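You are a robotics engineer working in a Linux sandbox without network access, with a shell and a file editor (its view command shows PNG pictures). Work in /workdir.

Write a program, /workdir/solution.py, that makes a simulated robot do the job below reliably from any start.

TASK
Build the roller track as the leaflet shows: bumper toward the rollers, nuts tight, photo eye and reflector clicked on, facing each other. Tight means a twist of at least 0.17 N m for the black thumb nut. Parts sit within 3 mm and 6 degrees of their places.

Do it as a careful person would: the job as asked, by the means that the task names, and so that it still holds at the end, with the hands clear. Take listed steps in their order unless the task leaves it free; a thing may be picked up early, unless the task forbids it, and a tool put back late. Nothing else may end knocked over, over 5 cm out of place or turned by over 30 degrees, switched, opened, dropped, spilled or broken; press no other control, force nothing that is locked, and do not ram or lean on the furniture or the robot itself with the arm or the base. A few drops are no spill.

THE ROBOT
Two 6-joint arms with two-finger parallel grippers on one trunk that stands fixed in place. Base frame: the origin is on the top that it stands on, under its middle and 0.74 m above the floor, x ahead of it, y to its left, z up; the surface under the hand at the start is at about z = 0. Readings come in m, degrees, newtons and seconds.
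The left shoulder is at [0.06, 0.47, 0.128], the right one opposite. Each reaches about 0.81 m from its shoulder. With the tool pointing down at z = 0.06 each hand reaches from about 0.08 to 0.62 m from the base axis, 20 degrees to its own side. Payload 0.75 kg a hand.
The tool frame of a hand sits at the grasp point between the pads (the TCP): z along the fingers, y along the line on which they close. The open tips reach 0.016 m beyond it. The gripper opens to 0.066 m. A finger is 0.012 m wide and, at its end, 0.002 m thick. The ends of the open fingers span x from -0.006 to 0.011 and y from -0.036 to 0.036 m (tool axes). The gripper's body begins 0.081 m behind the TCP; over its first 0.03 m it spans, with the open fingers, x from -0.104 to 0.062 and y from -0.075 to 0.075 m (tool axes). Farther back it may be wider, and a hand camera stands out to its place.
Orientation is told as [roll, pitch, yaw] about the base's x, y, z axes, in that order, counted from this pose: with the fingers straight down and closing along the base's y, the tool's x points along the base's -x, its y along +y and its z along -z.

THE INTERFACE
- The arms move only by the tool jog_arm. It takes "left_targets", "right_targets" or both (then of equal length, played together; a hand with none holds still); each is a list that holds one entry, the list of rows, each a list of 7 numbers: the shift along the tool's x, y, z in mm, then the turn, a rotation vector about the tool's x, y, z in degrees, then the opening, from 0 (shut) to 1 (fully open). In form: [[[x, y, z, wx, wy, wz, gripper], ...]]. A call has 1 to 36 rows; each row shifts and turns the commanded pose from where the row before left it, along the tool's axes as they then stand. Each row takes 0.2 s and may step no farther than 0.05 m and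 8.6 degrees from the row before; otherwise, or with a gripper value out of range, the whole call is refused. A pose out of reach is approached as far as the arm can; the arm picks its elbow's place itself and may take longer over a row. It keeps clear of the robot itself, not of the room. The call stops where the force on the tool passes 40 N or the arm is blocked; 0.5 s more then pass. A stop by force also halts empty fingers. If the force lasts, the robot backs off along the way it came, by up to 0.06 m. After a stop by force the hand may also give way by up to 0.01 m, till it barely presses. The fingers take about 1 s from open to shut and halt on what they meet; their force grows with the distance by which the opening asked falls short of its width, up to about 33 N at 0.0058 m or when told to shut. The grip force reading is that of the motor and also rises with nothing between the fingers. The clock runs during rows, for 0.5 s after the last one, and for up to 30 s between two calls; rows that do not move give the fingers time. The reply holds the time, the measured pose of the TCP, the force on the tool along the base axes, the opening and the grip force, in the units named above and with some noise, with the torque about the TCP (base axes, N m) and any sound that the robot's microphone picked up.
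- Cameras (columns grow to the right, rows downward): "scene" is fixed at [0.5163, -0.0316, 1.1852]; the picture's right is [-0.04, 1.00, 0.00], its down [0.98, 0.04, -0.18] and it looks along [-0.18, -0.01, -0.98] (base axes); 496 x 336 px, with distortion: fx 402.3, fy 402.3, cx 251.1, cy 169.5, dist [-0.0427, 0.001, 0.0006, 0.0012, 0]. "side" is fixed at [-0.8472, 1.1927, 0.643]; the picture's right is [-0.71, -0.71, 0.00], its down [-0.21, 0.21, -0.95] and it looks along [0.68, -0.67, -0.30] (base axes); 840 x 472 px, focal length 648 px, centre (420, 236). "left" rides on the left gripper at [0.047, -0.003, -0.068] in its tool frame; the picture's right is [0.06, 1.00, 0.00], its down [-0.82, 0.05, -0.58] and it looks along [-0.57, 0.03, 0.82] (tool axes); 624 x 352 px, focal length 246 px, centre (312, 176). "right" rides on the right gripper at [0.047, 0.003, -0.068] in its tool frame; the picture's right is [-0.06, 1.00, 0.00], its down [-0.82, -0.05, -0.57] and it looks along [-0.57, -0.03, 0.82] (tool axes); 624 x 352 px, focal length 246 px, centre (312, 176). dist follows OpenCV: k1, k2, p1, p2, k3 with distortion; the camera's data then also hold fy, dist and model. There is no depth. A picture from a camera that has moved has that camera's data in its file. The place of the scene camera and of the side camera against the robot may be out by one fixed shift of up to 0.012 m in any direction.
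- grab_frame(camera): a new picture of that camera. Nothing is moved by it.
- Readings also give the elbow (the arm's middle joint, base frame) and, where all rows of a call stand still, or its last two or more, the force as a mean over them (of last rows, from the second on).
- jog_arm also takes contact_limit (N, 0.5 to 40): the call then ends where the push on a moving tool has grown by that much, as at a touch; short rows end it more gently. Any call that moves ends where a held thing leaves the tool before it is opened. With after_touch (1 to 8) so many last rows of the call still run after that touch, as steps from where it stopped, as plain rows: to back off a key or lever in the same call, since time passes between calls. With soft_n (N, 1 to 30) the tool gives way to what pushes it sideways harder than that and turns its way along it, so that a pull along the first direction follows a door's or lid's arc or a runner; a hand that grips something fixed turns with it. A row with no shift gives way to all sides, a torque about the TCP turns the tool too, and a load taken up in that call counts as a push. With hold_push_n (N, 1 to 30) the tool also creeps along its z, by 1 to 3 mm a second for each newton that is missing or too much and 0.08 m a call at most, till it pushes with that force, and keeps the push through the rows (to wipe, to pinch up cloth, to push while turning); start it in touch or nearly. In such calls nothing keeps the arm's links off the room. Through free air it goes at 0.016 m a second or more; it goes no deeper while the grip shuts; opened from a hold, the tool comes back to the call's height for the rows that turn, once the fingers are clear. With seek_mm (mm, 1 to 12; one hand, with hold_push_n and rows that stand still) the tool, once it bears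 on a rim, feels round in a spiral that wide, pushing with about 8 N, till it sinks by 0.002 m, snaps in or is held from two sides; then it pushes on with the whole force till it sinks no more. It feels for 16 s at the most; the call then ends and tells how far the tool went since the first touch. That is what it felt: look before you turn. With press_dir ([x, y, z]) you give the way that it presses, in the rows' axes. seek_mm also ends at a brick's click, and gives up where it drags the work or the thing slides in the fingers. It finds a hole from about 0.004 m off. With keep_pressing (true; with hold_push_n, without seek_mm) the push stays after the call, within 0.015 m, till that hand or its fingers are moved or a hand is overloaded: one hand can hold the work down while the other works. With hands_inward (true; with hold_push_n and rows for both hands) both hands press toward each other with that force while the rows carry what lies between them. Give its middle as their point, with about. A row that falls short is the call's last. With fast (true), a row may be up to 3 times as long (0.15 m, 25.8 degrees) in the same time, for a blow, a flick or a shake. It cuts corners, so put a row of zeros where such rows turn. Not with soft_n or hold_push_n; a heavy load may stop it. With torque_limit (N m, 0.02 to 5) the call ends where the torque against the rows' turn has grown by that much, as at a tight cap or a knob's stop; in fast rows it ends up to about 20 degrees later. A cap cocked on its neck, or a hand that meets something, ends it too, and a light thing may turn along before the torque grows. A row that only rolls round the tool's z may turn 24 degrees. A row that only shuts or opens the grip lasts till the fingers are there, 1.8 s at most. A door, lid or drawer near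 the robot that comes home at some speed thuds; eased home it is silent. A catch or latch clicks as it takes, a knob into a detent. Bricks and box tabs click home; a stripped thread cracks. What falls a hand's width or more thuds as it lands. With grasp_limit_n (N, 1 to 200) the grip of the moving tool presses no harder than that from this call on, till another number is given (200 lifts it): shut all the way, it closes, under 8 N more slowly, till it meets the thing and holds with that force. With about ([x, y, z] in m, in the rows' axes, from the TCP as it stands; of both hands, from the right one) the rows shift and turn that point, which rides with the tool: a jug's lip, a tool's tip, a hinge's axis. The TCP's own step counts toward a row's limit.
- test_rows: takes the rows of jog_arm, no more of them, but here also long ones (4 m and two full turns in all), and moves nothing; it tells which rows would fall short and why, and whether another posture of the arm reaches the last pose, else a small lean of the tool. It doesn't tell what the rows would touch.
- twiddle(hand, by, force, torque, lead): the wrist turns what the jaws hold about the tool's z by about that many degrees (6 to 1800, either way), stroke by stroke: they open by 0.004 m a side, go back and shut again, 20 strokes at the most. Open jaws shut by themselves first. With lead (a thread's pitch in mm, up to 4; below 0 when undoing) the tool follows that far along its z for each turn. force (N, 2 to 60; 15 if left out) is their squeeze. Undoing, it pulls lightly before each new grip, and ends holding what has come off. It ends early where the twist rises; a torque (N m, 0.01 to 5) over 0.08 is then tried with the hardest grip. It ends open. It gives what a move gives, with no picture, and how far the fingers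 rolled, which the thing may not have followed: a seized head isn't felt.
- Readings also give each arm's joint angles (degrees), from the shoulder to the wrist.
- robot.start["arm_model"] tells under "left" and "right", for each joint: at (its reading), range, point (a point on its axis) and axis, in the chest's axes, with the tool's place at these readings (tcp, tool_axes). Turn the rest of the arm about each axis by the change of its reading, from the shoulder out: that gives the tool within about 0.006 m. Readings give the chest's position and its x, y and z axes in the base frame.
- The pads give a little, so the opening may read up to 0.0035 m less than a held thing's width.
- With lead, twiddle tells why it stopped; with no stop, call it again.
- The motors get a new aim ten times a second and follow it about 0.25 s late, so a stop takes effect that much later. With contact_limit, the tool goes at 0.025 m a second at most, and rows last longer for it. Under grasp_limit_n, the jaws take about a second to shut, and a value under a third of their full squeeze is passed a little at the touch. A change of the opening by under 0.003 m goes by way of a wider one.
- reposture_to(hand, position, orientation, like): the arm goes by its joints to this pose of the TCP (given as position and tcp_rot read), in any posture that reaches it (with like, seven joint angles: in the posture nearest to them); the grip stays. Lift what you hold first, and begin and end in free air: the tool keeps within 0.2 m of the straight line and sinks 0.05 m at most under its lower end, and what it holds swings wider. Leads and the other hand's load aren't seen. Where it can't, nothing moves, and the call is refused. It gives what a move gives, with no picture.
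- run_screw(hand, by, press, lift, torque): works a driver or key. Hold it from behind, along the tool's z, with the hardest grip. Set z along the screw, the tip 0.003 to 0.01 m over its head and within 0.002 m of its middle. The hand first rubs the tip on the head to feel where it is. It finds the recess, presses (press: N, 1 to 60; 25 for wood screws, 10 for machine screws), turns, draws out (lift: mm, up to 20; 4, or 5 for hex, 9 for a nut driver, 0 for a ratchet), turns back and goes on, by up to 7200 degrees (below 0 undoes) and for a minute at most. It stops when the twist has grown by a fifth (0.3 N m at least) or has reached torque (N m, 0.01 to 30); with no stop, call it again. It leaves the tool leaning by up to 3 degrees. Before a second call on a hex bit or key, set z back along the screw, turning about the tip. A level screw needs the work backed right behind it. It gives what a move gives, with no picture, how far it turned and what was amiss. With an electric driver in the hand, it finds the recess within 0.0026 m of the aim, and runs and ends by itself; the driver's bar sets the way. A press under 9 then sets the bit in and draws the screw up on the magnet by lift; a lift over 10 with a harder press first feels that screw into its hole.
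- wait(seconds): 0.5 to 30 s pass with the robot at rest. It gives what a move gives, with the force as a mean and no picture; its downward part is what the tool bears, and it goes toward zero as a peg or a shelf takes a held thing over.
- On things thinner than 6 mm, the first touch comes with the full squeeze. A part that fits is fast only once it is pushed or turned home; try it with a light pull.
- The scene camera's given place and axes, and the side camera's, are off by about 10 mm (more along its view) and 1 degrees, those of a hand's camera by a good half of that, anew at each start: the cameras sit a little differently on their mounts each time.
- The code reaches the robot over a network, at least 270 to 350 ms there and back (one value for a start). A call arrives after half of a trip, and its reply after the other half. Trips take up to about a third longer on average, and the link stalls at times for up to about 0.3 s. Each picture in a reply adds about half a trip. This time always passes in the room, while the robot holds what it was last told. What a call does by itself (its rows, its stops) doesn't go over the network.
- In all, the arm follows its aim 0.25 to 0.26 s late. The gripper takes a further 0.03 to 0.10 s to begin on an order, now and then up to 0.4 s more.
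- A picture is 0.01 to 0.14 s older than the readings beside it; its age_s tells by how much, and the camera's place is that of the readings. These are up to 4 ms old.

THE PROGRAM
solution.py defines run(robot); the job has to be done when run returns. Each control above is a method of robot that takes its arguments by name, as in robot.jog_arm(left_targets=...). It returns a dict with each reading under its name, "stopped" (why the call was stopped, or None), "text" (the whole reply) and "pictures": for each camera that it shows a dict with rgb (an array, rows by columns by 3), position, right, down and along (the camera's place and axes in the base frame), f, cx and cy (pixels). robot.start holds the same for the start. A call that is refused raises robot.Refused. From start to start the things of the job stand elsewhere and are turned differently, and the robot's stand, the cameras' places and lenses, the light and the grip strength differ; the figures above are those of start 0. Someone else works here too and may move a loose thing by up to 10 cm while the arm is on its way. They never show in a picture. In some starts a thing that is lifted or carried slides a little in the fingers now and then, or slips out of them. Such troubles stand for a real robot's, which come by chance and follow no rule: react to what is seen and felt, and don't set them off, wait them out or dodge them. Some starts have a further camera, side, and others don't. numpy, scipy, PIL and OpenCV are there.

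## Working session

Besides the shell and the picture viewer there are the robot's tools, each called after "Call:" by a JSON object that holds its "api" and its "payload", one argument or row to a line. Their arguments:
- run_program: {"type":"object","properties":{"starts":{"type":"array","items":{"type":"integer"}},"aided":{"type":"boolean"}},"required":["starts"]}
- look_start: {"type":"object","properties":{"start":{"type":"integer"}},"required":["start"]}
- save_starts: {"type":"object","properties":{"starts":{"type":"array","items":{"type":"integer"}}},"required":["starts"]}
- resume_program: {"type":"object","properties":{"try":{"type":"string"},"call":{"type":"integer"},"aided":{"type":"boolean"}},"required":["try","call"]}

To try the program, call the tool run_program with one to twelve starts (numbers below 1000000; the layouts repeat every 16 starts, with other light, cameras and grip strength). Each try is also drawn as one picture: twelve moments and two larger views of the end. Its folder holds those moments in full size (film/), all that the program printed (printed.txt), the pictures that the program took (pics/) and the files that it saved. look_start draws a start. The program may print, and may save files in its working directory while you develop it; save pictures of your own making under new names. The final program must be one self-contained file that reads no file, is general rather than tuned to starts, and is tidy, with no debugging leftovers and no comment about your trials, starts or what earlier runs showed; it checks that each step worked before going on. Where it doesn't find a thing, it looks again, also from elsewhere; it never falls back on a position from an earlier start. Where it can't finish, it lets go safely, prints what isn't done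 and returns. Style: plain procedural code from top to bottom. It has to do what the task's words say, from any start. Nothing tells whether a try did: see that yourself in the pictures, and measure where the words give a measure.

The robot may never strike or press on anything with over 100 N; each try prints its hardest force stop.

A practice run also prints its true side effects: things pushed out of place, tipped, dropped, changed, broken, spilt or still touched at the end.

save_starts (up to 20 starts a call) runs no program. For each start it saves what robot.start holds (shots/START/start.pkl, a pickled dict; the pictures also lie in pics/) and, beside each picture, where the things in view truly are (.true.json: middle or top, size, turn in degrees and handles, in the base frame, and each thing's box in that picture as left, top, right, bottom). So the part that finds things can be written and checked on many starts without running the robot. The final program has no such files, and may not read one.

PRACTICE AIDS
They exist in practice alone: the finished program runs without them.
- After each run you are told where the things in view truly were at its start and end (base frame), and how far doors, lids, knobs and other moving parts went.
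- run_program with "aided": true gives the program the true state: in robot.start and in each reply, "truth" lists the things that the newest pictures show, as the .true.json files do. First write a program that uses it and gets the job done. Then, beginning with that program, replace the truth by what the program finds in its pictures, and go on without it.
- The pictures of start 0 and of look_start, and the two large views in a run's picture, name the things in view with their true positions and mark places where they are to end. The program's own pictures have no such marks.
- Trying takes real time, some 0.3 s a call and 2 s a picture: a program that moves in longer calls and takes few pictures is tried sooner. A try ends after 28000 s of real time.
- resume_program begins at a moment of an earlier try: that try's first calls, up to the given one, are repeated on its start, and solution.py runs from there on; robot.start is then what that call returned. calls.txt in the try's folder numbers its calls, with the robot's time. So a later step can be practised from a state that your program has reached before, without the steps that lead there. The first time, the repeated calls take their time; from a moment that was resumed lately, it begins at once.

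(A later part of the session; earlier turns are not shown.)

```bash
cd /workdir && cat src/e_plan.py src/f_move.py
```

```text
# ---------------------------------------------------------------- the parts, and how to hold them

def grips(points, closings, approach, turns, depth, width, fee=0.0, end=0):
    """Tool poses in a part's frame, each with the width held and a cost. The fingertips reach depth beyond the point.

    It costs more if one of the part's ends, at x = +-end, is out of the camera's view.
    """
    out = []
    for point in points:
        for closing in closings:
            for turn in turns:
                along = carry(spin(closing, turn), approach(closing))
                T = frame(np.cross(closing, along), along, point) @ pose((-3.2, 0, depth - 16))
                blind = carry(inv(T), np.outer((-end, end), X))[:, 0].max() > 40
                out.append((T, width, fee + 0.6 * (min(abs(turn), 90) / 45) ** 2 + (point[0] / 60) ** 2 + 1.5 * (end > 0 and blind)))
    return out


def kind(shape, count, handles, twins, rims, span, faint, margin):
    """Twins are the turns that leave a part as it was. It has to clear rims, at x = +-span, at these heights above its place.

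    A picture shows the part if more than the share faint of its outline is found. An unlikely pose has to do better by the margin.
    """
    points = cloud(shape)
    poses, widths, fees = (np.array(column) for column in zip(*handles))
    return dict(shape=shape, count=count, cloud=points, middle=(points.min(0) + points.max(0)) / 2, size=np.ptp(points, axis=0), twins=np.array(twins),
                grips=poses, widths=widths, fees=fees, rims=rims, keys=np.outer((-span, span), X), small=span == 0, faint=faint, margin=margin)


def bar_grips(height, depth, thickness):
    stations, leans = (0, -35, 35, -70, 70), np.arange(-45, 46, 7.5)
    return (grips([(x, 0, height) for x in stations], (Y, -Y), lambda closing: -Z, leans, depth, 14)
            + grips([(x, 0, thickness - height) for x in stations], (Y, -Y), lambda closing: Z, leans, depth, 14)
            + grips([(x, 0, thickness / 2) for x in stations], (Z, -Z), lambda closing: Y, leans, 2.5, thickness)
            + grips([(x, 0, thickness / 2) for x in stations], (Z, -Z), lambda closing: -Y, leans, 2.5, thickness))


def head_grips(across, along):
    leans = range(-180, 180, 10)
    return (grips([(0, 0, 21)], (Y, -Y), lambda closing: -Z, leans, 4, across)
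            + grips([(0, 0, 21)], (X, -X), lambda closing: -Z, leans, 4, along, 0.5))


ROUND = range(0, 360, 15)
HALF_TURN = [np.eye(4), spin(Z, 180)]
RADII = [carry(spin(X, a), Y) for a in ROUND]
ROLLER_GRIPS = (grips([(x, 0, 0) for x in (0, -20, 20, -28, 28)], RADII, lambda closing: np.cross(X, closing), range(-45, 46, 15), 4.5, 20, end=55)
                + grips([(x, 0, 0) for x in (0, -20, 20)], RADII, lambda closing: np.cross(X, closing), (0,), 1.8, 20, 2.5, 55))
STOP_GRIPS = (grips([(x, 3, 41) for x in (0, -18, 18, -32, 32)], (Y, -Y), lambda closing: -Z, np.arange(-45, 46, 7.5), 6, 12)
              + grips([(x, 0, 26) for x in (0, -25, 25, -50, 50)], (Z, -Z), lambda closing: -Y, range(-30, 31, 15), 1.5, 52)
              + grips([(x, 0, 26) for x in (0, -25, 25, -50, 50)], (Z, -Z), lambda closing: Y, range(-30, 31, 15), 1.5, 52))
ROLLER_TWINS = [flip @ spin(X, a) for flip in HALF_TURN for a in ROUND]
KINDS = {
    'strip': kind(STRIP, 2, bar_grips(11, 6, 20), HALF_TURN, [48], 105, 0.45, 0.04),
    'steel roller': kind(ROLLER, 6, ROLLER_GRIPS, ROLLER_TWINS, [17, 11], 65, 0.3, 0.06),
    'orange roller': kind(ROLLER, 2, ROLLER_GRIPS, ROLLER_TWINS, [17, 11], 65, 0.3, 0.06),
    'end stop': kind(STOP, 1, STOP_GRIPS, [np.eye(4)], [33], 68, 0.33, 0.12),
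    'rail': kind(RAIL, 2, bar_grips(8, 4.5, 12), HALF_TURN, [28], 105, 0.36, 0.04),
    'nut': kind(NUT, 4, grips([(0, 0, 8.5)], [carry(spin(Z, a), Y) for a in ROUND], lambda closing: -Z, range(-180, 180, 10), 4.5, 23.2),
                [spin(Z, a) for a in ROUND], [16], 0, 0.3, 0.12),
    'photo eye': kind(EYE, 1, head_grips(25.4, 24), [np.eye(4)], [9], 0, 0.33, 0.08),
    'reflector': kind(REFLECTOR, 1, head_grips(29.2, 17), [np.eye(4)], [9], 0, 0.3, 0.08)}
CLICKING = ('photo eye', 'reflector')
BED_CLOUD = cloud(BED)


def where(thing):
    """The pose of a thing, which is kept in the frame of what bears it: a hand, the bed or the table."""
    base = tool(thing['on']) if thing['on'] in HANDS else world['bed'] if thing['on'] == 'bed' else np.eye(4)
    return base @ thing['pose']


def hand_over(thing, bearer):
    T = where(thing)
    thing.update(on=bearer, pose=np.eye(4))
    thing['pose'] = inv(where(thing)) @ T


def solids_of(thing):
    return moved(dict(KINDS[thing['kind']]['shape'], edges=[], tubes=[]), where(thing))['solids']


def middle(thing):
    return carry(where(thing), KINDS[thing['kind']]['middle'])


def fixtures():
    """Points on what stands tall: the leaflet, the wall behind it, the camera's pole and the feet of the arms."""
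    rod = moved(cylinder(0, 0, 24, 0, 450), pose(90 * Z, -15 * Y))
    feet = [cylinder(x, y, radius, 0, top) for x, y, _ in SHOULDER.values() for radius, top in ((105, 15), (65, 130))]
    wall = moved(join(LEAFLET, block((172, 173), (-750, 750), (0, 480)), block((20, 170), (-150, 150), (0, 20))), world['leaflet'])
    return np.vstack([cloud(join(rod, cylinder(0, 0, 50, 0, 50), cylinder(0, 0, 38, 50, 105), *feet), 8), cloud(wall, 12)])


def obstacles(but=None):
    things = [carry(where(t), KINDS[t['kind']]['cloud']) for t in world['things'] if t is not but and t['on'] not in HANDS]
    return np.vstack([world['fixtures'], carry(world['bed'], BED_CLOUD), *things, *([but['near']] if but else [])])


@functools.cache
def gripper(width, opening):
    """The solids of a hand whose fingers move between the width and the opening."""
    swept = zip(fingers(width)['solids'], fingers(opening)['solids'])
    return join(BODY, *(solid(np.vstack([a[0], b[0]])) for a, b in swept))['solids']


def clearance(T, solids, points, floor=0.0):
    """How far the solids, at T, stay from the points and from the floor, up to 20 mm."""
    least, local = 20.0, carry(inv(T), points)
    for corners, planes in solids:
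        near = local[(local[:, 2] > corners[:, 2].min() - 20) & (local[:, 2] < corners[:, 2].max() + 20)]
        near = near[((near > corners.min(0) - 20) & (near < corners.max(0) + 20)).all(1)]
        least = min(least, 2 * (carry(T, corners)[:, 2].min() - floor), (near @ planes[:, :3].T + planes[:, 3]).max(1).min(initial=20))
    return least


def crowding(T, width, points, floor):
    """The cost of standing at T with the fingers around something this wide, and the best opening for it."""
    points = points[norm(points - carry(T, -70 * Z)) < 210]
    best = (-np.inf, width)
    for gap in (8, 5, 3.5, 2):
        if gap > best[0]:
            best = max(best, (min(gap, clearance(T, gripper(width, width + 2 * gap), points, floor)), width + 2 * gap))
    return (np.inf if best[0] < -3 else (max(0, 6 - best[0]) / 3) ** 2), best[1]


def effort(hand, T, rise):
    """The cost of working at T and this far above it, for one pose or many. It counts a steep view as best."""
    slant = np.degrees(np.arccos(-T[..., 2, :3] @ MOUNT[hand][:3, 2]))
    lean = np.degrees(np.arccos(np.clip(-T[..., 2, 2], -1, 1)))
    cost = np.maximum(strain(hand, T), strain(hand, shifted(T, rise * Z))) * 2 + (np.maximum(0, slant - 50) / 15) ** 2
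    return np.where(lean > 56, np.inf, cost + 0.3 * (lean / 45) ** 2)


def plan_place(hand, thing, grip, width, goal, points, bound=np.inf):
    """The best of the twin poses at a goal for a thing in this grip: its cost, the thing's pose and the opening."""
    twins = goal @ KINDS[thing['kind']]['twins']
    costs, best = effort(hand, twins @ grip, KINDS[thing['kind']]['rims'][0] + 10), (bound, None, None)
    for k in np.argsort(costs)[:12]:
        if costs[k] < best[0]:
            cost, opening = crowding(twins[k] @ grip, width, points, 0)
            best = min(best, (costs[k] + cost, twins[k], opening), key=lambda way: way[0])
    return best


def likeness(poses, T):
    """How like a grip that failed each of these is."""
    near = np.exp(-(norm(poses[:, :3, 3] - T[:3, 3]) / 30) ** 2)
    return near * (poses[:, :3, 1] @ T[:3, 1]) ** 8 * (1 + (poses[:, :3, 0] @ T[:3, 0]).clip(0, 1) ** 8)


def takings(thing, hand):
    """The cost of each grip on a thing as it lies, without regard to what is around it. A held thing has only the one."""
    its = KINDS[thing['kind']]
    if thing['on'] in HANDS:
        return np.where((np.arange(len(its['fees'])) == thing['k']) & (hand == thing['on']), 0, np.inf)
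    poses = where(thing) @ its['grips']
    return its['fees'] + effort(hand, poses, 45) + sum(3 * likeness(poses, T) for T in world['bad_grips'])


def puttings(thing, hand, goal):
    its = KINDS[thing['kind']]
    return effort(hand, (goal @ its['twins'])[:, None] @ its['grips'], its['rims'][0] + 10).min(0)


def hold(thing, hand, k, points):
    """One grip on a thing, with what it costs to get the fingers there."""
    its, T = KINDS[thing['kind']], where(thing)
    cost, opening = crowding(T @ its['grips'][k], its['widths'][k], points, carry(T, its['cloud'])[:, 2].min())
    cost += max(0, 8 - clearance(T @ its['grips'][k] @ pose(-35 * Z), BODY['solids'], world['fixtures'])) / 2
    return dict(cost=cost, thing=thing, hand=hand, k=k, grip=its['grips'][k], width=its['widths'][k], opening=opening)


def plan_move(thing, goal, bound=25.0):
    """The best hand and grip for taking a thing straight to a goal, or None."""
    points, ways, best = obstacles(thing), [], None
    for hand in HANDS:
        taking = takings(thing, hand)
        ways += [(cost, taking[k], hand, k) for k, cost in enumerate(taking + puttings(thing, hand, goal))]
    for least, taking, hand, k in sorted(ways)[:150]:
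        if least < bound - 0.05:
            way = hold(thing, hand, k, points)
            if least + way['cost'] < bound:
                putting, end, _ = plan_place(hand, thing, way['grip'], way['width'], goal, points, bound - taking - way['cost'])
                if end is not None:
                    bound = taking + way['cost'] + putting
                    best = dict(way, cost=bound)
    return best


@functools.cache
def gripper_cloud(width):
    return cloud(dict(solids=gripper(width, width + 20)), 7)


def plan_meeting(its, left, right):
    """The cost, and a part's pose in the air, for holding it in these two grips at once."""
    a, b = its['grips'][[left, right]]
    room = clearance(inv(a) @ b, gripper(its['widths'][right], its['widths'][right] + 20), gripper_cloud(its['widths'][left]), -np.inf)
    between = frame(carry(a, -100 * Z) - carry(b, -100 * Z), -a[:3, 2] - b[:3, 2], (a[:3, 3] + b[:3, 3]) / 2)
    spots = np.array([pose((290, 0, 170), yaw * Z) for yaw in (90, 60, 120, 30, 150)]) @ inv(between)
    costs = 2 * strain('left', spots @ a) + 2 * strain('right', spots @ b) + 0.1 * np.arange(5)
    return (np.inf if room < 10 else costs.min() + (20 - room) / 5), spots[costs.argmin()]


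def plan_handover(thing, goal, bound=25.0):
    """The best way to a goal with a change of hands in the air, or None."""
    its, points, best = KINDS[thing['kind']], obstacles(thing), None
    tips, bodies = its['grips'][:, :3, 3], (its['grips'] @ [0, 0, -100, 1])[:, :3]
    apart = (norm(tips[:, None] - tips) > 30) & (norm(bodies[:, None] - bodies) > 135) & (its['grips'][:, :3, 2] @ its['grips'][:, :3, 2].T > -0.5)
    for giver, taker in (HANDS, HANDS[::-1]):
        taking, putting = takings(thing, giver), its['fees'] + puttings(thing, taker, goal)
        first = functools.cache(lambda k: hold(thing, giver, k, points))
        last = functools.cache(lambda k: plan_place(taker, thing, its['grips'][k], its['widths'][k], goal, points)[0] + its['fees'][k])
        least = np.where(apart, taking[:, None] + putting, np.inf)
        for a, b in zip(*np.unravel_index(np.argsort(least, None)[:2000], least.shape)):
            if least[a, b] < bound and taking[a] + first(a)['cost'] + last(b) < bound:
                cost, spot = plan_meeting(its, *((a, b) if giver == 'left' else (b, a)))
                cost += taking[a] + first(a)['cost'] + last(b)
                if cost < bound:
                    bound, best = cost, dict(first(a), cost=cost, meeting=spot, then=dict(hold(thing, taker, b, points), opening=its['widths'][b] + 20))
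    return best


def free_spots(thing, rests):
    """Poses on the bare table, with room around them, in which a thing rests in one of these ways."""
    its, points = KINDS[thing['kind']], obstacles(thing)
    room = 2 * cv2.distanceTransform((world['bare'] & ~covered(points[points[:, 2] < 150])).astype(np.uint8), cv2.DIST_L2, 3)
    grid = np.dstack([*np.mgrid[100:500:30, -420:421:30], np.zeros((14, 29))]).reshape(-1, 3)
    grid = grid[np.argsort(np.maximum(*(norm(grid - SHOULDER[hand]) for hand in HANDS)))]
    spots = []
    for rest in (spin(Z, a) @ face for a in range(0, 360, 30) for face in rests):
        T = rest @ pose(-its['middle'])
        T = shifted(T, -carry(T, its['cloud'])[:, 2].min() * Z)
        rooms = room[cells(grid[:, None] + carry(T, its['cloud'][::7]))].min(1)
        spots += [shifted(T, point) for point in grid[rooms > 25][:12]]
    return spots


def plan_relay(thing, goal, bound=25.0):
    """The best way to a goal for a thing that is put down on the way and taken anew, or None."""
    its, ranked, best = KINDS[thing['kind']], [], None
    taking = np.array([takings(thing, hand) for hand in HANDS])
    putting = np.array([its['fees'] + puttings(thing, hand, goal) for hand in HANDS])
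    for spot in free_spots(thing, FACES + [spin(Y, -90)] * its['small']):
        there = np.array([effort(hand, spot @ its['grips'], 45) for hand in HANDS])
        fee = 1 + 3 * (spot[2, 2] < 0.9)
        ranked.append((fee + (taking + there).min() + (there + putting).min(), fee, spot))
    for least, fee, spot in sorted(ranked, key=lambda way: way[0])[:25]:
        first = least < bound - 0.3 and plan_move(thing, spot, bound - fee)
        last = first and plan_move(dict(thing, on='table', pose=spot), goal, bound - fee - first['cost'])
        if last:
            bound = fee + first['cost'] + last['cost']
            best = dict(first, cost=bound, spot=spot)
    return best


def plan(things, goal):
    """The best way of getting one of the things to a goal: straight, from hand to hand, or by way of the table. Else None."""
    best = dict(cost=25.0)
    for planner, fee in ((plan_move, 0), (plan_handover, 2), (plan_relay, 3)):
        for thing in things:
            if best['cost'] > 2 * fee and not (planner is plan_handover and KINDS[thing['kind']]['small']):
                way = planner(thing, goal, best['cost'] - fee)
                best = dict(way, cost=way['cost'] + fee) if way else best
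    return best if 'thing' in best else None


def places():
    """What the leaflet puts where, step by step, in the bed's frame."""
    return [[('strip', pose((0, y, 18.1))) for y in (-65, 65)],
            [('orange roller' if k > 5 else 'steel roller', pose((35 * (k - 3.5), 0, 30.1), 90 * Z)) for k in range(8)],
            [('end stop', pose((161.9, 0, 9.4), 90 * Z))],
            [('rail', pose((0, y, 38.1))) for y in (-65, 65)],
            [('nut', pose((x, y, 50.1))) for x in (-105, 105) for y in (-65, 65)],
            [('photo eye', pose((42, -97, 36.7), 90 * Z)), ('reflector', pose((42, 97, 36.7), -90 * Z))]]


# ---------------------------------------------------------------- getting about and looking

def route(hand, a, b, bow):
    """Poses from a to b. The tool turns as the joints would turn it, and its way is bowed aside by the given vector."""
    first, last = joints_for(hand, a), joints_for(hand, b)
    nearest = min(250, *(norm((T[:3, 3] - SHOULDER[hand])[:2]) for T in (a, b)))
    path = []
    for share in np.linspace(0, 1, int(max(norm(b[:3, 3] - a[:3, 3]) / 33, np.abs(last - first).max() / 6.3)) + 2)[1:-1]:
        T = links(hand, first + share * (last - first))[-1]
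        T[:3, 3] = a[:3, 3] + share * (b[:3, 3] - a[:3, 3]) + np.sin(np.pi * share) ** 0.7 * np.array(bow)
        out = (T[:3, 3] - SHOULDER[hand]) * [1, 1, 0]
        path.append(within_reach(hand, shifted(T, unit(out) * max(0, nearest - norm(out)))))
    return [a] + path + [b]


def travel(hand, goal, grip=None, height=130):
    """Goes up, across and down to a pose, around whatever stands tall."""
    a, b = (within_reach(hand, shifted(T, max(0, height - T[2, 3]) * Z)) for T in (tool(hand), goal))
    solids, load = gripper(0, 66), held(hand)
    if load:
        points = KINDS[load['kind']]['cloud']
        solids = solids + moved(block(*zip(points.min(0), points.max(0))), load['pose'])['solids']
    best = (-np.inf, None)
    for bow in ((0, 0, 0), (0, 0, 50), (-50, 0, 30), (50, 0, 30), (-110, 0, 70), (110, 0, 70), (-50, 0, 170)):
        path = route(hand, a, b, bow)
        rooms = [clearance(T, solids, world['fixtures'], 70) for T in path]
        best = max(best, (min(rooms) - norm(bow) / 100, path), key=lambda way: way[0])
        if min(rooms) >= min(rooms[0], rooms[-1]) - 2:
            break
    return follow(hand, best[1] + [goal], grip)


def park(hand):
    """Takes a hand out of the way of the other one and of the scene camera."""
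    T = pose((250, SHOULDER[hand][1], 270), 180 * Y)
    if norm(tool(hand)[:3, 3] - T[:3, 3]) > 30:
        travel(hand, T)


def other(hand):
    return HANDS[hand == 'left']


def part_of_frame(thing):
    return thing['on'] == 'bed' and thing['kind'] in ('strip', 'rail')


def built():
    """The bed with the strips and rails that it already bears."""
    return join(BED, *(moved(KINDS[t['kind']]['shape'], t['pose']) for t in world['things'] if part_of_frame(t)))


def blocking(pic, things, bed=True):
    """The solids that may hide something in a picture."""
    shapes = [(KINDS[t['kind']]['shape'], where(t)) for t in things] + [(BED, world['bed'])] * bed
    if 'hand' in pic:
        hand = other(pic['hand'])
        shapes.append((join(BODY, fingers(arms[hand]['opening'])), tool(hand)))
    return [item for shape, T in shapes for item in moved(dict(shape, edges=[], tubes=[]), T)['solids']]


def match(thing, pic, T, spread, finder=hunt):
    """Matches a thing to a picture, near the pose T."""
    if thing['kind'] == 'steel roller' and thing['on'] not in HANDS:
        T, spread = on_shine(pic, T, spread)
    return finder(pic, KINDS[thing['kind']]['shape'], T, spread, blocking(pic, [t for t in world['things'] if t is not thing]))


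def adopt(thing, fit):
    """Keeps a matched pose, if enough of the thing shows there."""
    seen = fit['match'] > KINDS[thing['kind']]['faint']
    if seen:
        thing['pose'] = thing['pose'] @ inv(where(thing)) @ fit['pose']
    return seen


def observe(thing, pic, mm, degrees):
    return adopt(thing, match(thing, pic, where(thing), loose(where(thing), KINDS[thing['kind']]['middle'], np.array(mm), np.array(degrees))))


def at_rest(name, T):
    """The pose, set level on the table or the tray if a part lies nearly so, else None."""
    its = KINDS[name]
    twin = max(T @ its['twins'], key=lambda twin: np.abs(twin[2, :3]).max())
    up = np.where(np.abs(twin[2, :3]) * its['size'] > 3.5, twin[2, :3], 0)
    T = turned(T, np.degrees(np.cross(twin[:3, :3] @ unit(up), Z)), carry(T, its['middle']))
    low = carry(T, its['cloud'])[:, 2].min()
    floor = min((0, TRAY), key=lambda floor: abs(low - floor))
    return shifted(T, (floor - low) * Z) if np.count_nonzero(up) == 1 and abs(low - floor) < 4.5 else None


def observe_lying(thing, pic, mm=4):
    """Matches a loose thing. A long one may have been pushed along itself, and most likely it rests level."""
    its, T = KINDS[thing['kind']], where(thing)
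    spin_doubt, tilt_doubt = 4 if its['small'] else 2, 30 / its['size'].max()
    best = match(thing, pic, T, loose(T, its['middle'], np.array([mm, mm, 1.5 if its['small'] else mm]), spin_doubt))
    if not its['small'] and mm > 3:
        fits = [match(thing, pic, T @ pose(side * x * X), np.diag([7, mm, 2, 1, 1, 1]), track) for x in np.arange(17.5, 0.4 * its['size'][0], 17.5) for side in (-1, 1)]
        pushed = max(fits, key=lambda fit: fit['match'] * (fit['count'] > 0.7 * best['count']))
        if pushed['match'] > best['match'] + its['margin'] / 2:
            best, T = pushed, pushed['pose']
    rests = [rest for rest in (at_rest(thing['kind'], T), at_rest(thing['kind'], best['pose'])) if rest is not None]
    fits = [match(thing, pic, T, loose(T, its['middle'], np.array([mm, mm, 0.8]), np.array([tilt_doubt, tilt_doubt, spin_doubt]))) for T in rests]
    return adopt(thing, max(fits + [best], key=lambda fit: fit['match'] - its['margin'] * (fit is best)))


def observe_held(thing, pic):
    """Matches a thing in the fingers, near where they took it. The other hand's view, or a clearly better match, moves that anchor."""
    own, anchor = pic['hand'] == thing['on'], thing['anchor']
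    spreads = ((0.7, 0.3, 0.7), (0.6, 0.7, 0.4)) if own else ((2, 0.6, 2), (0.8, 2, 0.6)), ((6, 0.6, 5), (1.5, 7, 1))
    near, far = (match(thing, pic, tool(thing['on']) @ anchor, loose(anchor, carry(inv(anchor), 10 * Z), np.array(mm), np.array(degrees))) for mm, degrees in spreads)
    slid = far['match'] > near['match'] + KINDS[thing['kind']]['margin']
    seen = adopt(thing, far if slid else near)
    if seen and (slid or not own):
        thing['anchor'] = thing['pose']
    return seen
```

```bash
cd /workdir && sed -n 1,260p src/g_find.py
```

```text
# ---------------------------------------------------------------- finding things

CELLS = np.dstack([*np.mgrid[-100:760:2, -650:650:2], np.full((430, 650), 18)]).astype(np.float32)
ANY = (-9, 9)
COLOURS = dict(table=((-0.4, -0.1), (0.11, 0.35), (-0.6, 0.5)), white=((-0.15, 0.2), (-0.2, 0.12), (0.15, 9)), steel=((-0.2, 0.2), (-0.2, 0.15), (-0.4, 9)),
               teal=((-9, -0.12), (-9, 0.1), (-0.5, 9)), orange=((0.35, 9), (-9, -0.3), ANY), yellow=((-0.1, 0.4), (-9, -0.35), ANY),
               red=((0.3, 9), (-0.3, 9), ANY), blue=(ANY, (0.33, 9), ANY), black=((-0.2, 0.2), (-0.2, 0.16), (-9, -0.05)))
FACES = [spin(X, a) for a in (0, 90, 180, 270)]
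BOXES = [spin(Z, a) @ face for a in range(0, 360, 30) for face in FACES + [spin(Y, 90), spin(Y, -90)]]
# Of each part: its colours, the least score that counts as a find, and then what it may look like from above:
# colour (None for dark), length, width, ways to rest.
LOOKS = {
    'rail': (['teal'], 0.3, ('teal', 285, 14, FACES[:2])),
    'strip': (['steel'], 0.3, ('white', 285, 16, FACES)),
    'end stop': (['yellow', 'black'], 0.22, ('yellow', 136, 14, HALF_TURN), ('yellow', 136, 50, [a @ b for a in HALF_TURN for b in FACES[1::2]])),
    'orange roller': (['orange'], 0.18, ('orange', 110, 20, FACES[:1])),
    'steel roller': (['steel'], 0.12, ('white', 112, 14, FACES[:1])),
    'photo eye': (['blue', 'red'], 0.22, ('blue', 24, 24, BOXES)),
    'nut': (['black'], 0.28, (None, 6, 6, FACES[::2]), (None, 22, 22, FACES[::2] + [spin(Z, a) @ spin(X, b) for a in range(0, 360, 30) for b in (45, 90)])),
    'reflector': (['black', 'red'], 0.22, ('red', 20, 20, BOXES), (None, 26, 26, BOXES))}


def on_plane(pic, pixels, height):
    """Where the rays through these pixels meet a level plane."""
    rays = np.c_[(pixels - pic['centre']) / pic['f'], np.ones(len(pixels))] @ pic['pose'][:3, :3].T
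    eye = pic['pose'][:3, 3]
    return eye + rays * (height - eye[2]) / np.minimum(rays[:, 2:], -0.05)


def patches(pic, value, levels, height):
    """The patches in which a value passes each level, as seen on a level plane: pose (x along the patch), length and width."""
    for level in levels:
        for contour in cv2.findContours((value > level).astype(np.uint8), cv2.RETR_LIST, cv2.CHAIN_APPROX_SIMPLE)[0]:
            if cv2.contourArea(contour, True) < -4:
                (x, y), (a, b), turn = cv2.minAreaRect(on_plane(pic, contour[:, 0], height)[:, :2].astype(np.float32))
                if -80 < x < 720 and abs(y) < 680:
                    yield pose((x, y, height), (turn + 90 * (b > a)) * Z), max(a, b), min(a, b)


def level(T):
    return pose(T[:3, 3] * [1, 1, 0], heading(T[:3, 0]) * Z)


def on_table(pic, T):
    """A pose from a far camera, slid along the line of sight until it stands on the table."""
    sight = T[:3, 3] - pic['pose'][:3, 3]
    return level(shifted(T, -sight * T[2, 3] / sight[2]))


def spot_bed(pic):
    """Poses of the bed that suit a picture, best first. Its two long sides are bright."""
    bright = cv2.GaussianBlur(pic['rgb'][..., 1].astype(np.float32), (0, 0), 0.7)
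    lines = np.array([[(x, y, 18) for x in range(-135, 136, 10)] for y in (-65, 65, -40, 40, -88, 88)])
    guesses = []
    for T, length, width in patches(pic, bright, np.percentile(bright, 99.7) * np.array([0.55, 0.7, 0.85]), 18):
        if 100 < length < 380 and width < 60:
            for x in np.arange(-10, 11) * 10:
                for y in (-65, 65):
                    guess = T @ pose((x, y, -18))
                    shades = sample(bright, project(pic, carry(inv(pic['pose']) @ guess, lines))).mean(1)
                    guesses.append((shades[:2].min() + shades[:2].mean() - 2 * shades[2:].max(), guess))
    chosen = []
    for _, guess in sorted(guesses, key=lambda pair: -pair[0]):
        if len(chosen) < 3 and all(norm(guess[:3, 3] - T[:3, 3]) > 35 for T in chosen):
            chosen.append(guess)
    fits = [hunt(pic, built(), T @ flip, np.diag([12, 5, 10, 1, 1, 2])) for T in chosen for flip in HALF_TURN]
    return sorted(fits, key=lambda fit: -fit['match'])


def spot_leaflet(pic):
    fits = [hunt(pic, LEAFLET, pose((x, y, 0)), np.diag([20, 30, 5, 1, 1, 2])) for x in (440, 480, 520, 560, 600) for y in (-45, 45)]
    return max(fits, key=lambda fit: fit['match'])


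def viewpoint(hand, target, distance, aside, slant, points):
    """A pose for seeing a place from about this many degrees aside of the shoulder, clear of the points, or None."""
    sight = carry(MOUNT[hand], distance * unit([0, -0.1, 1]))
    facing = heading(target - SHOULDER[hand]) + aside
    turns, pitches = np.mgrid[-160:161:20, -40:36:15].reshape(2, -1)
    poses = np.array([pose(target, (facing + turn) * Z) @ pose(turn=(180 + pitch) * Y) @ pose(-sight) for turn, pitch in zip(turns, pitches)])
    costs = strain(hand, poses) + ((pitches - 35 + slant) / 30) ** 2 + (turns / 70) ** 2
    return next((poses[k] for k in np.argsort(costs) if costs[k] < 9 and clearance(poses[k], gripper(0, 66), points) >= 20), None)


def aside_for(hand, target, line):
    """How far aside of its shoulder a hand should stand to see a place more or less along a line."""
    return np.clip((heading(line) - heading(target - SHOULDER[hand]) + 90) % 180 - 90, -50, 50)


def look_at(hand, target, distance, aside=0, slant=7):
    """A picture of a place, or None if there is no room to take it."""
    view = viewpoint(hand, target, distance, aside, slant, obstacles())
    if view is None:
        return None
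    park(other(hand))
    travel(hand, view, None if held(hand) else 66)
    return look(hand)


def scene():
    """A picture from the fixed camera, with both arms out of the way."""
    for hand in HANDS:
        park(hand)
    return grab('scene')


def find_bed(hand):
    """Finds the bed in the scene picture, and then exactly in a hand's picture. Gives how far the two differ."""
    far = scene()
    for rough in (on_table(far, fit['pose'])[:3, 3] for fit in spot_bed(far)[:3]):
        for aside in (0, 60, -60):
            pic = look_at(hand, rough, 270, aside)
            for fit in spot_bed(pic)[:1] if pic else ():
                world['bed'] = level(fit['pose'])
                world['doubt'][30:, 30:] += np.diag([15, 15, 4]) ** 2
                if fit['match'] > 0.35 and sight_bed(pic)['match'] > 0.35:
                    return world['bed'][:3, 3] - rough
    raise Setback('the bed is not to be seen')


def raw_tints(pic):
    red, green, blue = np.log(cv2.GaussianBlur(pic['rgb'], (0, 0), 0.6).astype(np.float32) + 8).transpose(2, 0, 1)
    return np.dstack([red - green, blue - green, green])


def table_tint(pics):
    """How a camera renders the table, which is the bluest of the large things around the bed."""
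    tint = np.vstack([raw_tints(pic)[::4, ::4].reshape(-1, 3) for pic in pics])
    return np.median(tint[np.argsort(tint[:, 1] - tint[:, 0])][len(tint) * 70 // 100:len(tint) * 95 // 100], axis=0)


def calibrate():
    """Learns the cameras' mounts and colours, the places of the leaflet and the bed, and how the arms' readings err."""
    pictures = world['robot'].start['pictures']
    far = prepare(pictures['scene'])
    world['leaflet'] = on_table(far, spot_leaflet(far)['pose'])
    world['fixtures'] = fixtures()
    for hand in HANDS:
        if find_mount(hand, prepare(pictures[hand])) < 0.7:
            park(hand)
            find_mount(hand, look(hand))
    world['scene_error'] = find_bed('right')
    for hand, side in (('right', -1), ('left', 1)):
        pics = (look_at(hand, world['bed'][:3, 3] + (x, 40 * side, 0), 230, aside * side) for x, aside in ((0, 10), (50, -60), (-40, 80)))
        pics = [pic for pic in pics if pic and sight_bed(pic)['match'] > 0.4]
        if len(pics) < 2:
            raise Setback(f'the {hand} camera does not make out the bed')
        arms[hand]['table'] = table_tint(pics)
    world['leaflet'] = shifted(world['leaflet'], world['scene_error'])
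    world['fixtures'] = fixtures()


def survey(aside):
    """Pictures of the whole table."""
    spots = [(290, 110), (110, 80), (50, 270), (170, 210), (230, 330), (270, 540), (400, 370), (510, 540), (570, 340), (440, 160)]
    pics = []
    for hand, side in (('left', 1), ('right', -1)):
        for x, y in spots:
            pic = look_at(hand, np.array([x, y * side, 0]), 290, aside * side)
            if pic:
                if abs(y) < 150:
                    sight_bed(pic)
                pics.append(pic)
    return pics


def tints(pic, points):
    """What shows at these points: redness, blueness and brightness, judged by the table's blue, and the way to the fingers or the rim."""
    if 'tints' not in pic:
        tint, usual = raw_tints(pic), arms[pic['hand']]['table']
        v, u = np.mgrid[:tint.shape[0]:4, :tint.shape[1]:4]
        rays = np.c_[(np.c_[u.ravel(), v.ravel()] - pic['centre']) / pic['f'], np.ones(u.size)]
        free = ~hidden(np.zeros(3), 300 * rays, pic['fingers'], 1.5).reshape(u.shape)
        table = tint[::4, ::4][free]
        table = table[norm(table[:, :2] - usual[:2]) < 0.12]
        table = (np.median(table, axis=0) if len(table) > 200 else usual) - [-0.24, 0.21, 0]
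        free = cv2.distanceTransform(np.pad(free, 1).astype(np.uint8), cv2.DIST_L2, 3)[1:-1, 1:-1]
        pic['tints'] = (500 * np.dstack([tint - table, cv2.resize(4 * free - 4, tint.shape[1::-1]).clip(max=50)])).astype(np.int16)
    seen = carry(inv(pic['pose']), points)
    return sample(pic['tints'], project(pic, seen)) * (seen[..., 2:] > 0) / 500


def suits(colour, tint):
    """How well tints suit a colour, from 0 to 1. Each of the three has a range, with soft ends."""
    low, high = np.array(COLOURS[colour]).T
    return (np.minimum(tint[..., :3] - low, high - tint[..., :3]) / [0.15, 0.12, 0.3] + 0.5).clip(0, 1).min(-1)


def plan_view(pics):
    """The table's tints from above, each cell from the pictures that see it most steeply."""
    total, weights = 0, 1e-30
    for pic in pics:
        tint = tints(pic, CELLS)
        weight = (tint[..., 3:].clip(0, 12) / 12) ** 2 * unit(pic['pose'][:3, 3] - CELLS)[..., 2:] ** 40
        total, weights = total + tint[..., :3] * weight, weights + weight
    return (total / weights).astype(np.float32)


def cells(points):
    index = ((points[..., :2] - CELLS[0, 0, :2]) / 2).round().astype(int).clip(0, np.array(CELLS.shape[:2]) - 1)
    return index[..., 0], index[..., 1]


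def covered(points):
    """The cells of the plan view that lie under these points, or nearly."""
    mask = np.zeros(CELLS.shape[:2], np.uint8)
    mask[cells(points)] = 1
    return cv2.dilate(mask, np.ones((5, 5))) > 0


def zones(length, width, turn, half):
    """Weights for the mean over an oblong in the plan view, and over a band along each of its ends and sides."""
    along, across = np.tensordot(spin(Z, -turn)[:2, :2], 2 * np.mgrid[-half:half + 1, -half:half + 1], 1)
    outs = np.array([along - length / 2, -along - length / 2, across - width / 2, -across - width / 2])
    side = outs.argmax(0)
    out = outs.max(0) - 6 * (length > 50) * (side < 2)
    areas = np.array([(0.5 - outs.max(0) / 2).clip(0, 1), *((out > 1.5) & (out < 4 + width / 4) & (side == k) for k in range(4))])
    return areas / areas.sum((1, 2), keepdims=True)


def peaks(value, length, width, taken):
    """The oblongs of this size in which a value of the plan view stands out from all sides: by how much, and their poses."""
    half = int(length / 4) + 8
    best, turns, found = np.zeros_like(value), np.zeros_like(value), []
    for turn in np.linspace(0, 180, int(length / width * 3.3) if length > width else 1, endpoint=False):
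        score = cv2.filter2D(value, -1, np.tensordot([1, -0.1, -0.1, -0.4, -0.4], zones(length, width, turn, half), 1)) * ~taken
        best, turns = np.maximum(best, score), np.where(score > best, turn, turns)
    padded = np.pad(value, half, 'edge')
    while len(found) < 60 and best.max() > 0.08:
        i, j = np.unravel_index(best.argmax(), best.shape)
        means = (zones(length, width, turns[i, j], half) * padded[i:i + 2 * half + 1, j:j + 2 * half + 1]).sum((1, 2))
        T = pose(CELLS[i, j] * [1, 1, 0], turns[i, j] * Z)
        found.append((means[0] - (means[1:].max() + np.sort(means[1:])[-2]) / 2, T))
        corners = carry(T, np.array([(-1, -1, 0), (-1, 1, 0), (1, 1, 0), (1, -1, 0)]) * (length / 2 + 8, width / 2 + 8, 0))
        cv2.fillConvexPoly(best, ((corners - CELLS[0, 0])[:, 1::-1] / 2).round().astype(np.int32), 0)
    return sorted(found, key=lambda peak: -peak[0])


def best_views(pics, points):
    """The pictures that show these points, the clearest first."""
    sizes = [np.mean(tints(pic, points)[:, 3] > 2) / norm(points.mean(0) - pic['pose'][:3, 3]) ** 3 for pic in pics]
    return [pics[k] for k in np.argsort(sizes)[::-1] if sizes[k] > 0.2 * max(sizes)]


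@functools.cache
def painted(name):
    """Points on a part for each of its colours. The second colour is that of its last solid."""
    solids = KINDS[name]['shape']['solids']
    clouds = [cloud(dict(solids=some), 2) for some in ([solids[:-1], solids[-1:]] if len(LOOKS[name][0]) > 1 else [solids])]
    return [points[np.random.default_rng(0).choice(len(points), 150)] for points in clouds]


def colouring(name, T, pics):
    """How well the pictures bear out the colours of a part at T."""
    solids, votes = moved(dict(KINDS[name]['shape'], edges=[], tubes=[]), T)['solids'], []
    for colour, points in zip(LOOKS[name][0], painted(name)):
        points, agree = carry(T, points), []
        for pic in pics:
```

```bash
cd /workdir && sed -n 261,502p src/g_find.py
```

```text
            tint = tints(pic, points)
            agree.extend(suits(colour, tint[(tint[:, 3] > 0) & ~hidden(pic['pose'][:3, 3], points, solids + pic['blocking'], -0.3)]))
        votes.append((np.sum(agree) + 3) / (len(agree) + 10))
    return np.mean(votes)


def on_shine(pic, T, spread):
    """Draws a steel roller's pose onto the bright line that runs down its middle, and narrows the spread to suit."""
    across = unit(np.cross(carry(inv(T), pic['pose'][:3, 3]), X))
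    xs, ways = np.mgrid[-46:47:4, -12:12.1:0.5]
    tint = tints(pic, carry(T, xs[..., None] * X + ways[..., None] * across))
    shine = np.maximum(0, tint[..., 2] - tint[..., 2].max(1, keepdims=True) + 0.2) ** 2
    shown = (tint[..., 3].min(1) > 0) & (np.ptp(tint[..., 2], axis=1) > 0.3) & (shine[:, [0, -1]].max(1) == 0)
    if shown.sum() < 8:
        return T, spread
    halves = np.array_split(np.c_[xs[:, 0], (shine * ways).sum(1) / shine.sum(1)][shown], 2)
    xs, ways = np.array([np.median(half, axis=0) for half in halves]).T
    J = np.array([np.r_[across, np.radians(np.cross(x * X, across))] for x in xs])
    told = J.T @ np.linalg.inv([[1.7, 1.5], [1.5, 1.7]])
    doubt = np.linalg.inv(np.linalg.inv(spread @ spread.T) + told @ J)
    return T @ step(doubt @ told @ ways), np.linalg.cholesky(doubt)


def socket_bonus(name, T, pics):
    """Less than 1 if the end of a part that should have the socket looks plainer than its other end."""
    roughness = []
    for z, side in ((0, -1), (KINDS[name]['size'][2], 1)):
        face = carry(T, np.c_[np.mgrid[-5:6, -8:9].reshape(2, -1).T, np.full(187, z)])
        shown = [tints(pic, face) for pic in pics if side * unit(pic['pose'][:3, 3] - face[93]) @ T[:3, 2] > 0.2]
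        roughness.append(np.mean([np.std(tint[:, 2]) for tint in shown if tint[:, 3].min() > 0] or [0.16]))
    return np.clip(0.85 + 1.5 * (roughness[0] - roughness[1]), 0.6, 1)


def examine(name, T, spread, pics, witnesses):
    """Fits a part to one picture after another. Gives the weight of the evidence, how well edges and colours suit, and the pose."""
    matches, counts = [], []
    for pic in pics if name == 'steel roller' else ():
        T, spread = on_shine(pic, T, spread)
    for pic in pics:
        fit = track(pic, KINDS[name]['shape'], T, spread, pic['blocking'], 2)
        matches.append(fit['match'])
        counts.append(fit['count'] + 0.1)
        if fit['match'] > 0.3:
            left = np.linalg.inv(np.linalg.inv(spread @ spread.T) + fit['told'])
            T, spread = fit['pose'], np.linalg.cholesky(left + np.diag([1, 1, 1, 0.4, 0.4, 0.4]) ** 2)
    score = np.average(matches, weights=counts) * (0.3 + 0.7 * colouring(name, T, witnesses))
    return score * np.sqrt(np.mean(counts)) * (socket_bonus(name, T, witnesses) if name in CLICKING else 1), score, T


def near_bed(points, margin):
    return (np.abs(carry(inv(world['bed']), points)[..., :2] - (13, 0)) < (163 + margin, 75 + margin)).all(-1)


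def recognise(name, spot, rests, pics, aloft=False):
    """The most likely pose of a part that rests in one of these ways at a spot, and how likely it is. Aloft, it may lie or lean on the bed."""
    its, guesses = KINDS[name], []
    floors, doubt = ((3, 18, 33, 48), 8) if aloft else ((4,), 4)
    tilt = np.degrees(np.arctan(30 / max(its['size'].max(), 100))) if aloft else 5 if its['small'] else 2
    pics = best_views(pics, carry(spot, its['cloud'][::11] - its['middle'] + (np.mean(floors) + 10) * Z))[:4]
    for rest, floor in itertools.product(rests, floors) if pics else ():
        T = spot @ rest @ pose(-its['middle'])
        T = shifted(T, (floor - carry(T, its['cloud'])[:, 2].min()) * Z)
        spread = loose(T, its['middle'], np.array([5, 5, doubt]), np.array([tilt, tilt, 12 if its['small'] else 2 + 3 * aloft]))
        guesses.append(examine(name, T, spread, pics[:1], pics))
    for keep, high, degrees in ((8, 8, tilt / 2), (3, 4, 3), (3, 2, 2)) if aloft else ((4, 4, 6 if its['small'] else 2),):
        best = [T for _, _, T in sorted(guesses, key=lambda guess: -guess[0])[:keep]]
        guesses = [examine(name, T, loose(T, its['middle'], np.array([2.5, 2.5, high]), degrees), pics + pics[:1], pics) for T in best]
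    return max(guesses, key=lambda guess: guess[0], default=(0, 0, spot))[1:]


def missing(name):
    return KINDS[name]['count'] - sum(thing['kind'] == name for thing in world['things'])


def overlaps(thing, others):
    """Whether a thing's middle lies within one of the others."""
    for each in others:
        its = KINDS[each['kind']]
        if (np.abs(carry(inv(where(each)), middle(thing)) - its['middle']) < its['size'] / 2 + 3).all():
            return True
    return False


def off_limits(plan):
    """The cells of a plan view in which no part can lie: off the table, under the leaflet, at the pole and at the feet of the arms."""
    at_leaflet = carry(inv(world['leaflet']), CELLS)
    blue = cv2.erode((suits('table', plan) > 0.5).astype(np.uint8), np.ones((7, 7)))
    world['bare'] = world['bare'] | (blue > 0)
    barred = ((at_leaflet[..., 0] > -8) & (np.abs(at_leaflet[..., 1]) < 222)) | ((CELLS[..., 0] < 50) & (np.abs(CELLS[..., 1]) < 55))
    barred |= norm((np.abs(CELLS) - SHOULDER['left'])[..., :2]) < 100
    if blue.any():
        barred |= cv2.fillConvexPoly(np.ones_like(blue), cv2.convexHull(cv2.findNonZero(blue)), 0) > 0
    return barred


def loose_part(name, T):
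    """How a small part lies, and what is near it, is not sure until it has been inspected."""
    return dict(kind=name, on='table', pose=T, sure=not KINDS[name]['small'], near=np.zeros((0, 3)), jams=0, empties=0)


def misses_at(name, T):
    """How often a closer look has found no such part there."""
    return sum(kind == name and norm((carry(T, KINDS[name]['middle']) - point)[:2]) < 10 for kind, point in world['misses'])


def candidates(name, plan, taken, pics):
    """The things that may be parts of this kind, the likeliest first. A place at which a closer look found nothing counts less."""
    found, small = [], KINDS[name]['small']
    for colour, length, width, rests in LOOKS[name][2:]:
        value = suits(colour, plan) if colour else -plan[..., 1:].sum(-1).clip(-1.2, 0.3)
        for contrast, spot in peaks(value.astype(np.float32), length, width, taken)[:missing(name) + (3 if colour else 8)]:
            if contrast > 0.05:
                score, T = recognise(name, spot, rests, pics)
                found.append(dict(loose_part(name, T), score=score * 0.7 ** misses_at(name, T) * (1 if small else min(1, contrast / 0.4))))
    return sorted(found, key=lambda thing: -thing['score'])


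def take_stock(pics, wanted=None):
    """Adds the parts on the table that the pictures show and that are not known yet, the long ones first. Of the wanted kind, a hint will do."""
    if not pics:
        return
    plan = plan_view(pics)
    barred = off_limits(plan)
    taken = barred | near_bed(CELLS, 6) | covered(carry(world['bed'], BED_CLOUD))
    for name in filter(missing, LOOKS):
        lying = [thing for thing in world['things'] if thing['on'] not in HANDS]
        for thing in lying:
            taken |= covered(carry(where(thing), KINDS[thing['kind']]['cloud']))
        for pic in pics:
            pic['blocking'] = blocking({}, lying)
        found = candidates(name, plan, taken, pics)
        log('  stock', name, *(f"{t['score']:.2f}" for t in found[:missing(name) + 2]))
        for thing in found:
            least = LOOKS[name][1] * (0.55 if name == wanted and not loose_parts(name) else 1)
            if missing(name) and thing['score'] > least and not barred[cells(middle(thing))] and not overlaps(thing, world['things']):
                world['things'].append(thing)


def nearest_hand(point):
    return min(HANDS, key=lambda hand: norm(point - SHOULDER[hand]))


def look_around(spot, distance, slant):
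    """Pictures of a place from three sides, as far as there is room."""
    return list(filter(None, (look_at(nearest_hand(spot), spot, distance, aside * (70 + slant), slant) for aside in (-1, 0, 1))))


def surroundings(pics, spot):
    """Points on the tray and on the bright tops of its pegs around a spot, where most of the pictures that see there agree."""
    found = []
    for height in (TRAY - 2, TRAY + 5, TRAY + 8, TRAY + 11):
        grid, votes, voters = spot * [1, 1, 0] + np.dstack([*np.mgrid[-40:40:0.5, -40:40:0.5], np.full((160, 160), height)]), 0, 0
        for pic in pics:
            red, blue, bright, free = tints(pic, grid).astype(np.float32).transpose(2, 0, 1)
            eye = pic['pose'][:3, 3]
            if height < TRAY:
                marks = cv2.morphologyEx((blue - red < 0.25).astype(np.uint8), cv2.MORPH_OPEN, np.ones((9, 9)))
            else:
                marks = (cv2.morphologyEx(bright, cv2.MORPH_TOPHAT, np.ones((15, 15))) > 0.25) & (bright > -0.1)
                marks = cv2.dilate(cv2.morphologyEx(marks.astype(np.uint8), cv2.MORPH_OPEN, np.ones((3, 3))), np.ones((3, 3)))
            ends = eye + (grid - eye).reshape(-1, 3) * (1.25 if height < TRAY else 1)
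            shown = (free > 0) & ~hidden(eye, ends, blocking(pic, world['things'], False), 1).reshape(free.shape)
            votes, voters = votes + marks * shown, voters + 1 * shown
        agreed = cv2.morphologyEx((votes > 0.55 * voters).astype(np.uint8), cv2.MORPH_OPEN, np.ones((3, 3))) > 0
        found.append(grid[::3, ::3][agreed[::3, ::3]])
    return np.vstack(found)


def inspect(thing):
    """Looks closely at a small part from three sides, and works out anew how it lies and what stands around it."""
    name, spot = thing['kind'], middle(thing)
    pics, aloft = look_around(spot, 160, 40), near_bed(spot, 12)
    for pic in pics:
        pic['blocking'] = blocking(pic, [t for t in world['things'] if t is not thing])
    score, T = recognise(name, pose(spot * [1, 1, 0]), LOOKS[name][-1][-1], pics, aloft)
    log('INSPECT', score, unstep(inv(where(thing)) @ T), T[2, :3])
    if score < LOOKS[name][1]:
        miss(thing)
    rest = at_rest(name, T)
    thing.update(pose=T if rest is None else rest, sure=True)
    if not aloft:
        thing['near'] = surroundings(pics, middle(thing))


def miss(thing):
    world['misses'].append((thing['kind'], middle(thing)))
    lose(thing, 'is not where it was')


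def loose_parts(name):
    return [thing for thing in world['things'] if thing['kind'] == name and thing['on'] == 'table']


def overview():
    """A picture from the fixed camera, with the pose that the bed has in it."""
    pic = scene()
    return dict(pic, pose=shifted(pic['pose'], world['scene_error']), bed=world['bed'])


def changes(name, old, new):
    """The places at which two overviews differ in the size of a part, the clearest first. The bed may have been shifted in between."""
    views = ((new, CELLS), (old, CELLS), (old, carry(old['bed'] @ inv(new['bed']), CELLS)))
    now, *before = (sample(raw_tints(pic), project(pic, carry(inv(pic['pose']), points))) for pic, points in views)
    change = np.min([norm(now - then - np.median(now - then, axis=(0, 1))) for then in before], axis=0).clip(0, 0.6)
    found = [peak for _, length, width, _ in LOOKS[name][2:] if length > 10 for peak in peaks(change, length, width, np.abs(CELLS[..., 1]) > 560)]
    return [spot for _, spot in sorted(found, key=lambda peak: -peak[0])]


def find_stray(name):
    """Looks for a part at the places that have changed since the last overview. It may have fallen on the bed."""
    unsettle_bed(2)
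    found, new = [], overview()
    for spot in changes(name, world['overview'], new)[:4]:
        aloft = near_bed(spot[:3, 3], 55)
        pics = look_around(spot[:3, 3] + (10 + 20 * aloft) * Z, 210, 28)
        for pic in pics:
            if aloft:
                sight_bed(pic)
            pic['blocking'] = blocking(pic, world['things'])
        fits = [recognise(name, spot, rests, pics, aloft) for *_, rests in LOOKS[name][2:]]
        log('STRAY', name, spot[:2, 3], heading(spot[:3, 0]), aloft, *((round(score, 2), carry(T, KINDS[name]['middle']), T[2, :3]) for score, T in fits))
        found += [(score * 0.7 ** misses_at(name, T), T) for score, T in fits if not overlaps(loose_part(name, T), world['things'])]
        if found and max(score for score, _ in found) > 0.36:
            break
    score, T = max(found, key=lambda fit: fit[0], default=(0, None))
    if score > 0.8 * LOOKS[name][1]:
        world['things'].append(loose_part(name, T))


def search_table(name):
    """Looks for parts that are not known: around where one went missing, where the table has changed, everywhere, and at last all over again."""
    spot, world['lost'], known = world['lost'], None, len(loose_parts(name))
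    if spot is not None and not near_bed(spot, 30):
        take_stock(look_around(spot * [1, 1, 0], 290, 7))
    if len(loose_parts(name)) == known and missing(name) and world['surveys']:
        find_stray(name)
    for afresh in (False, True):
        if not loose_parts(name):
            world['things'] = [thing for thing in world['things'] if thing['on'] != 'table' or not afresh]
            pics = survey((0, 70, -70, 35)[world['surveys'] % 4])
            take_stock(pics, name if world['surveys'] else None)
            world['surveys'] += 1
```

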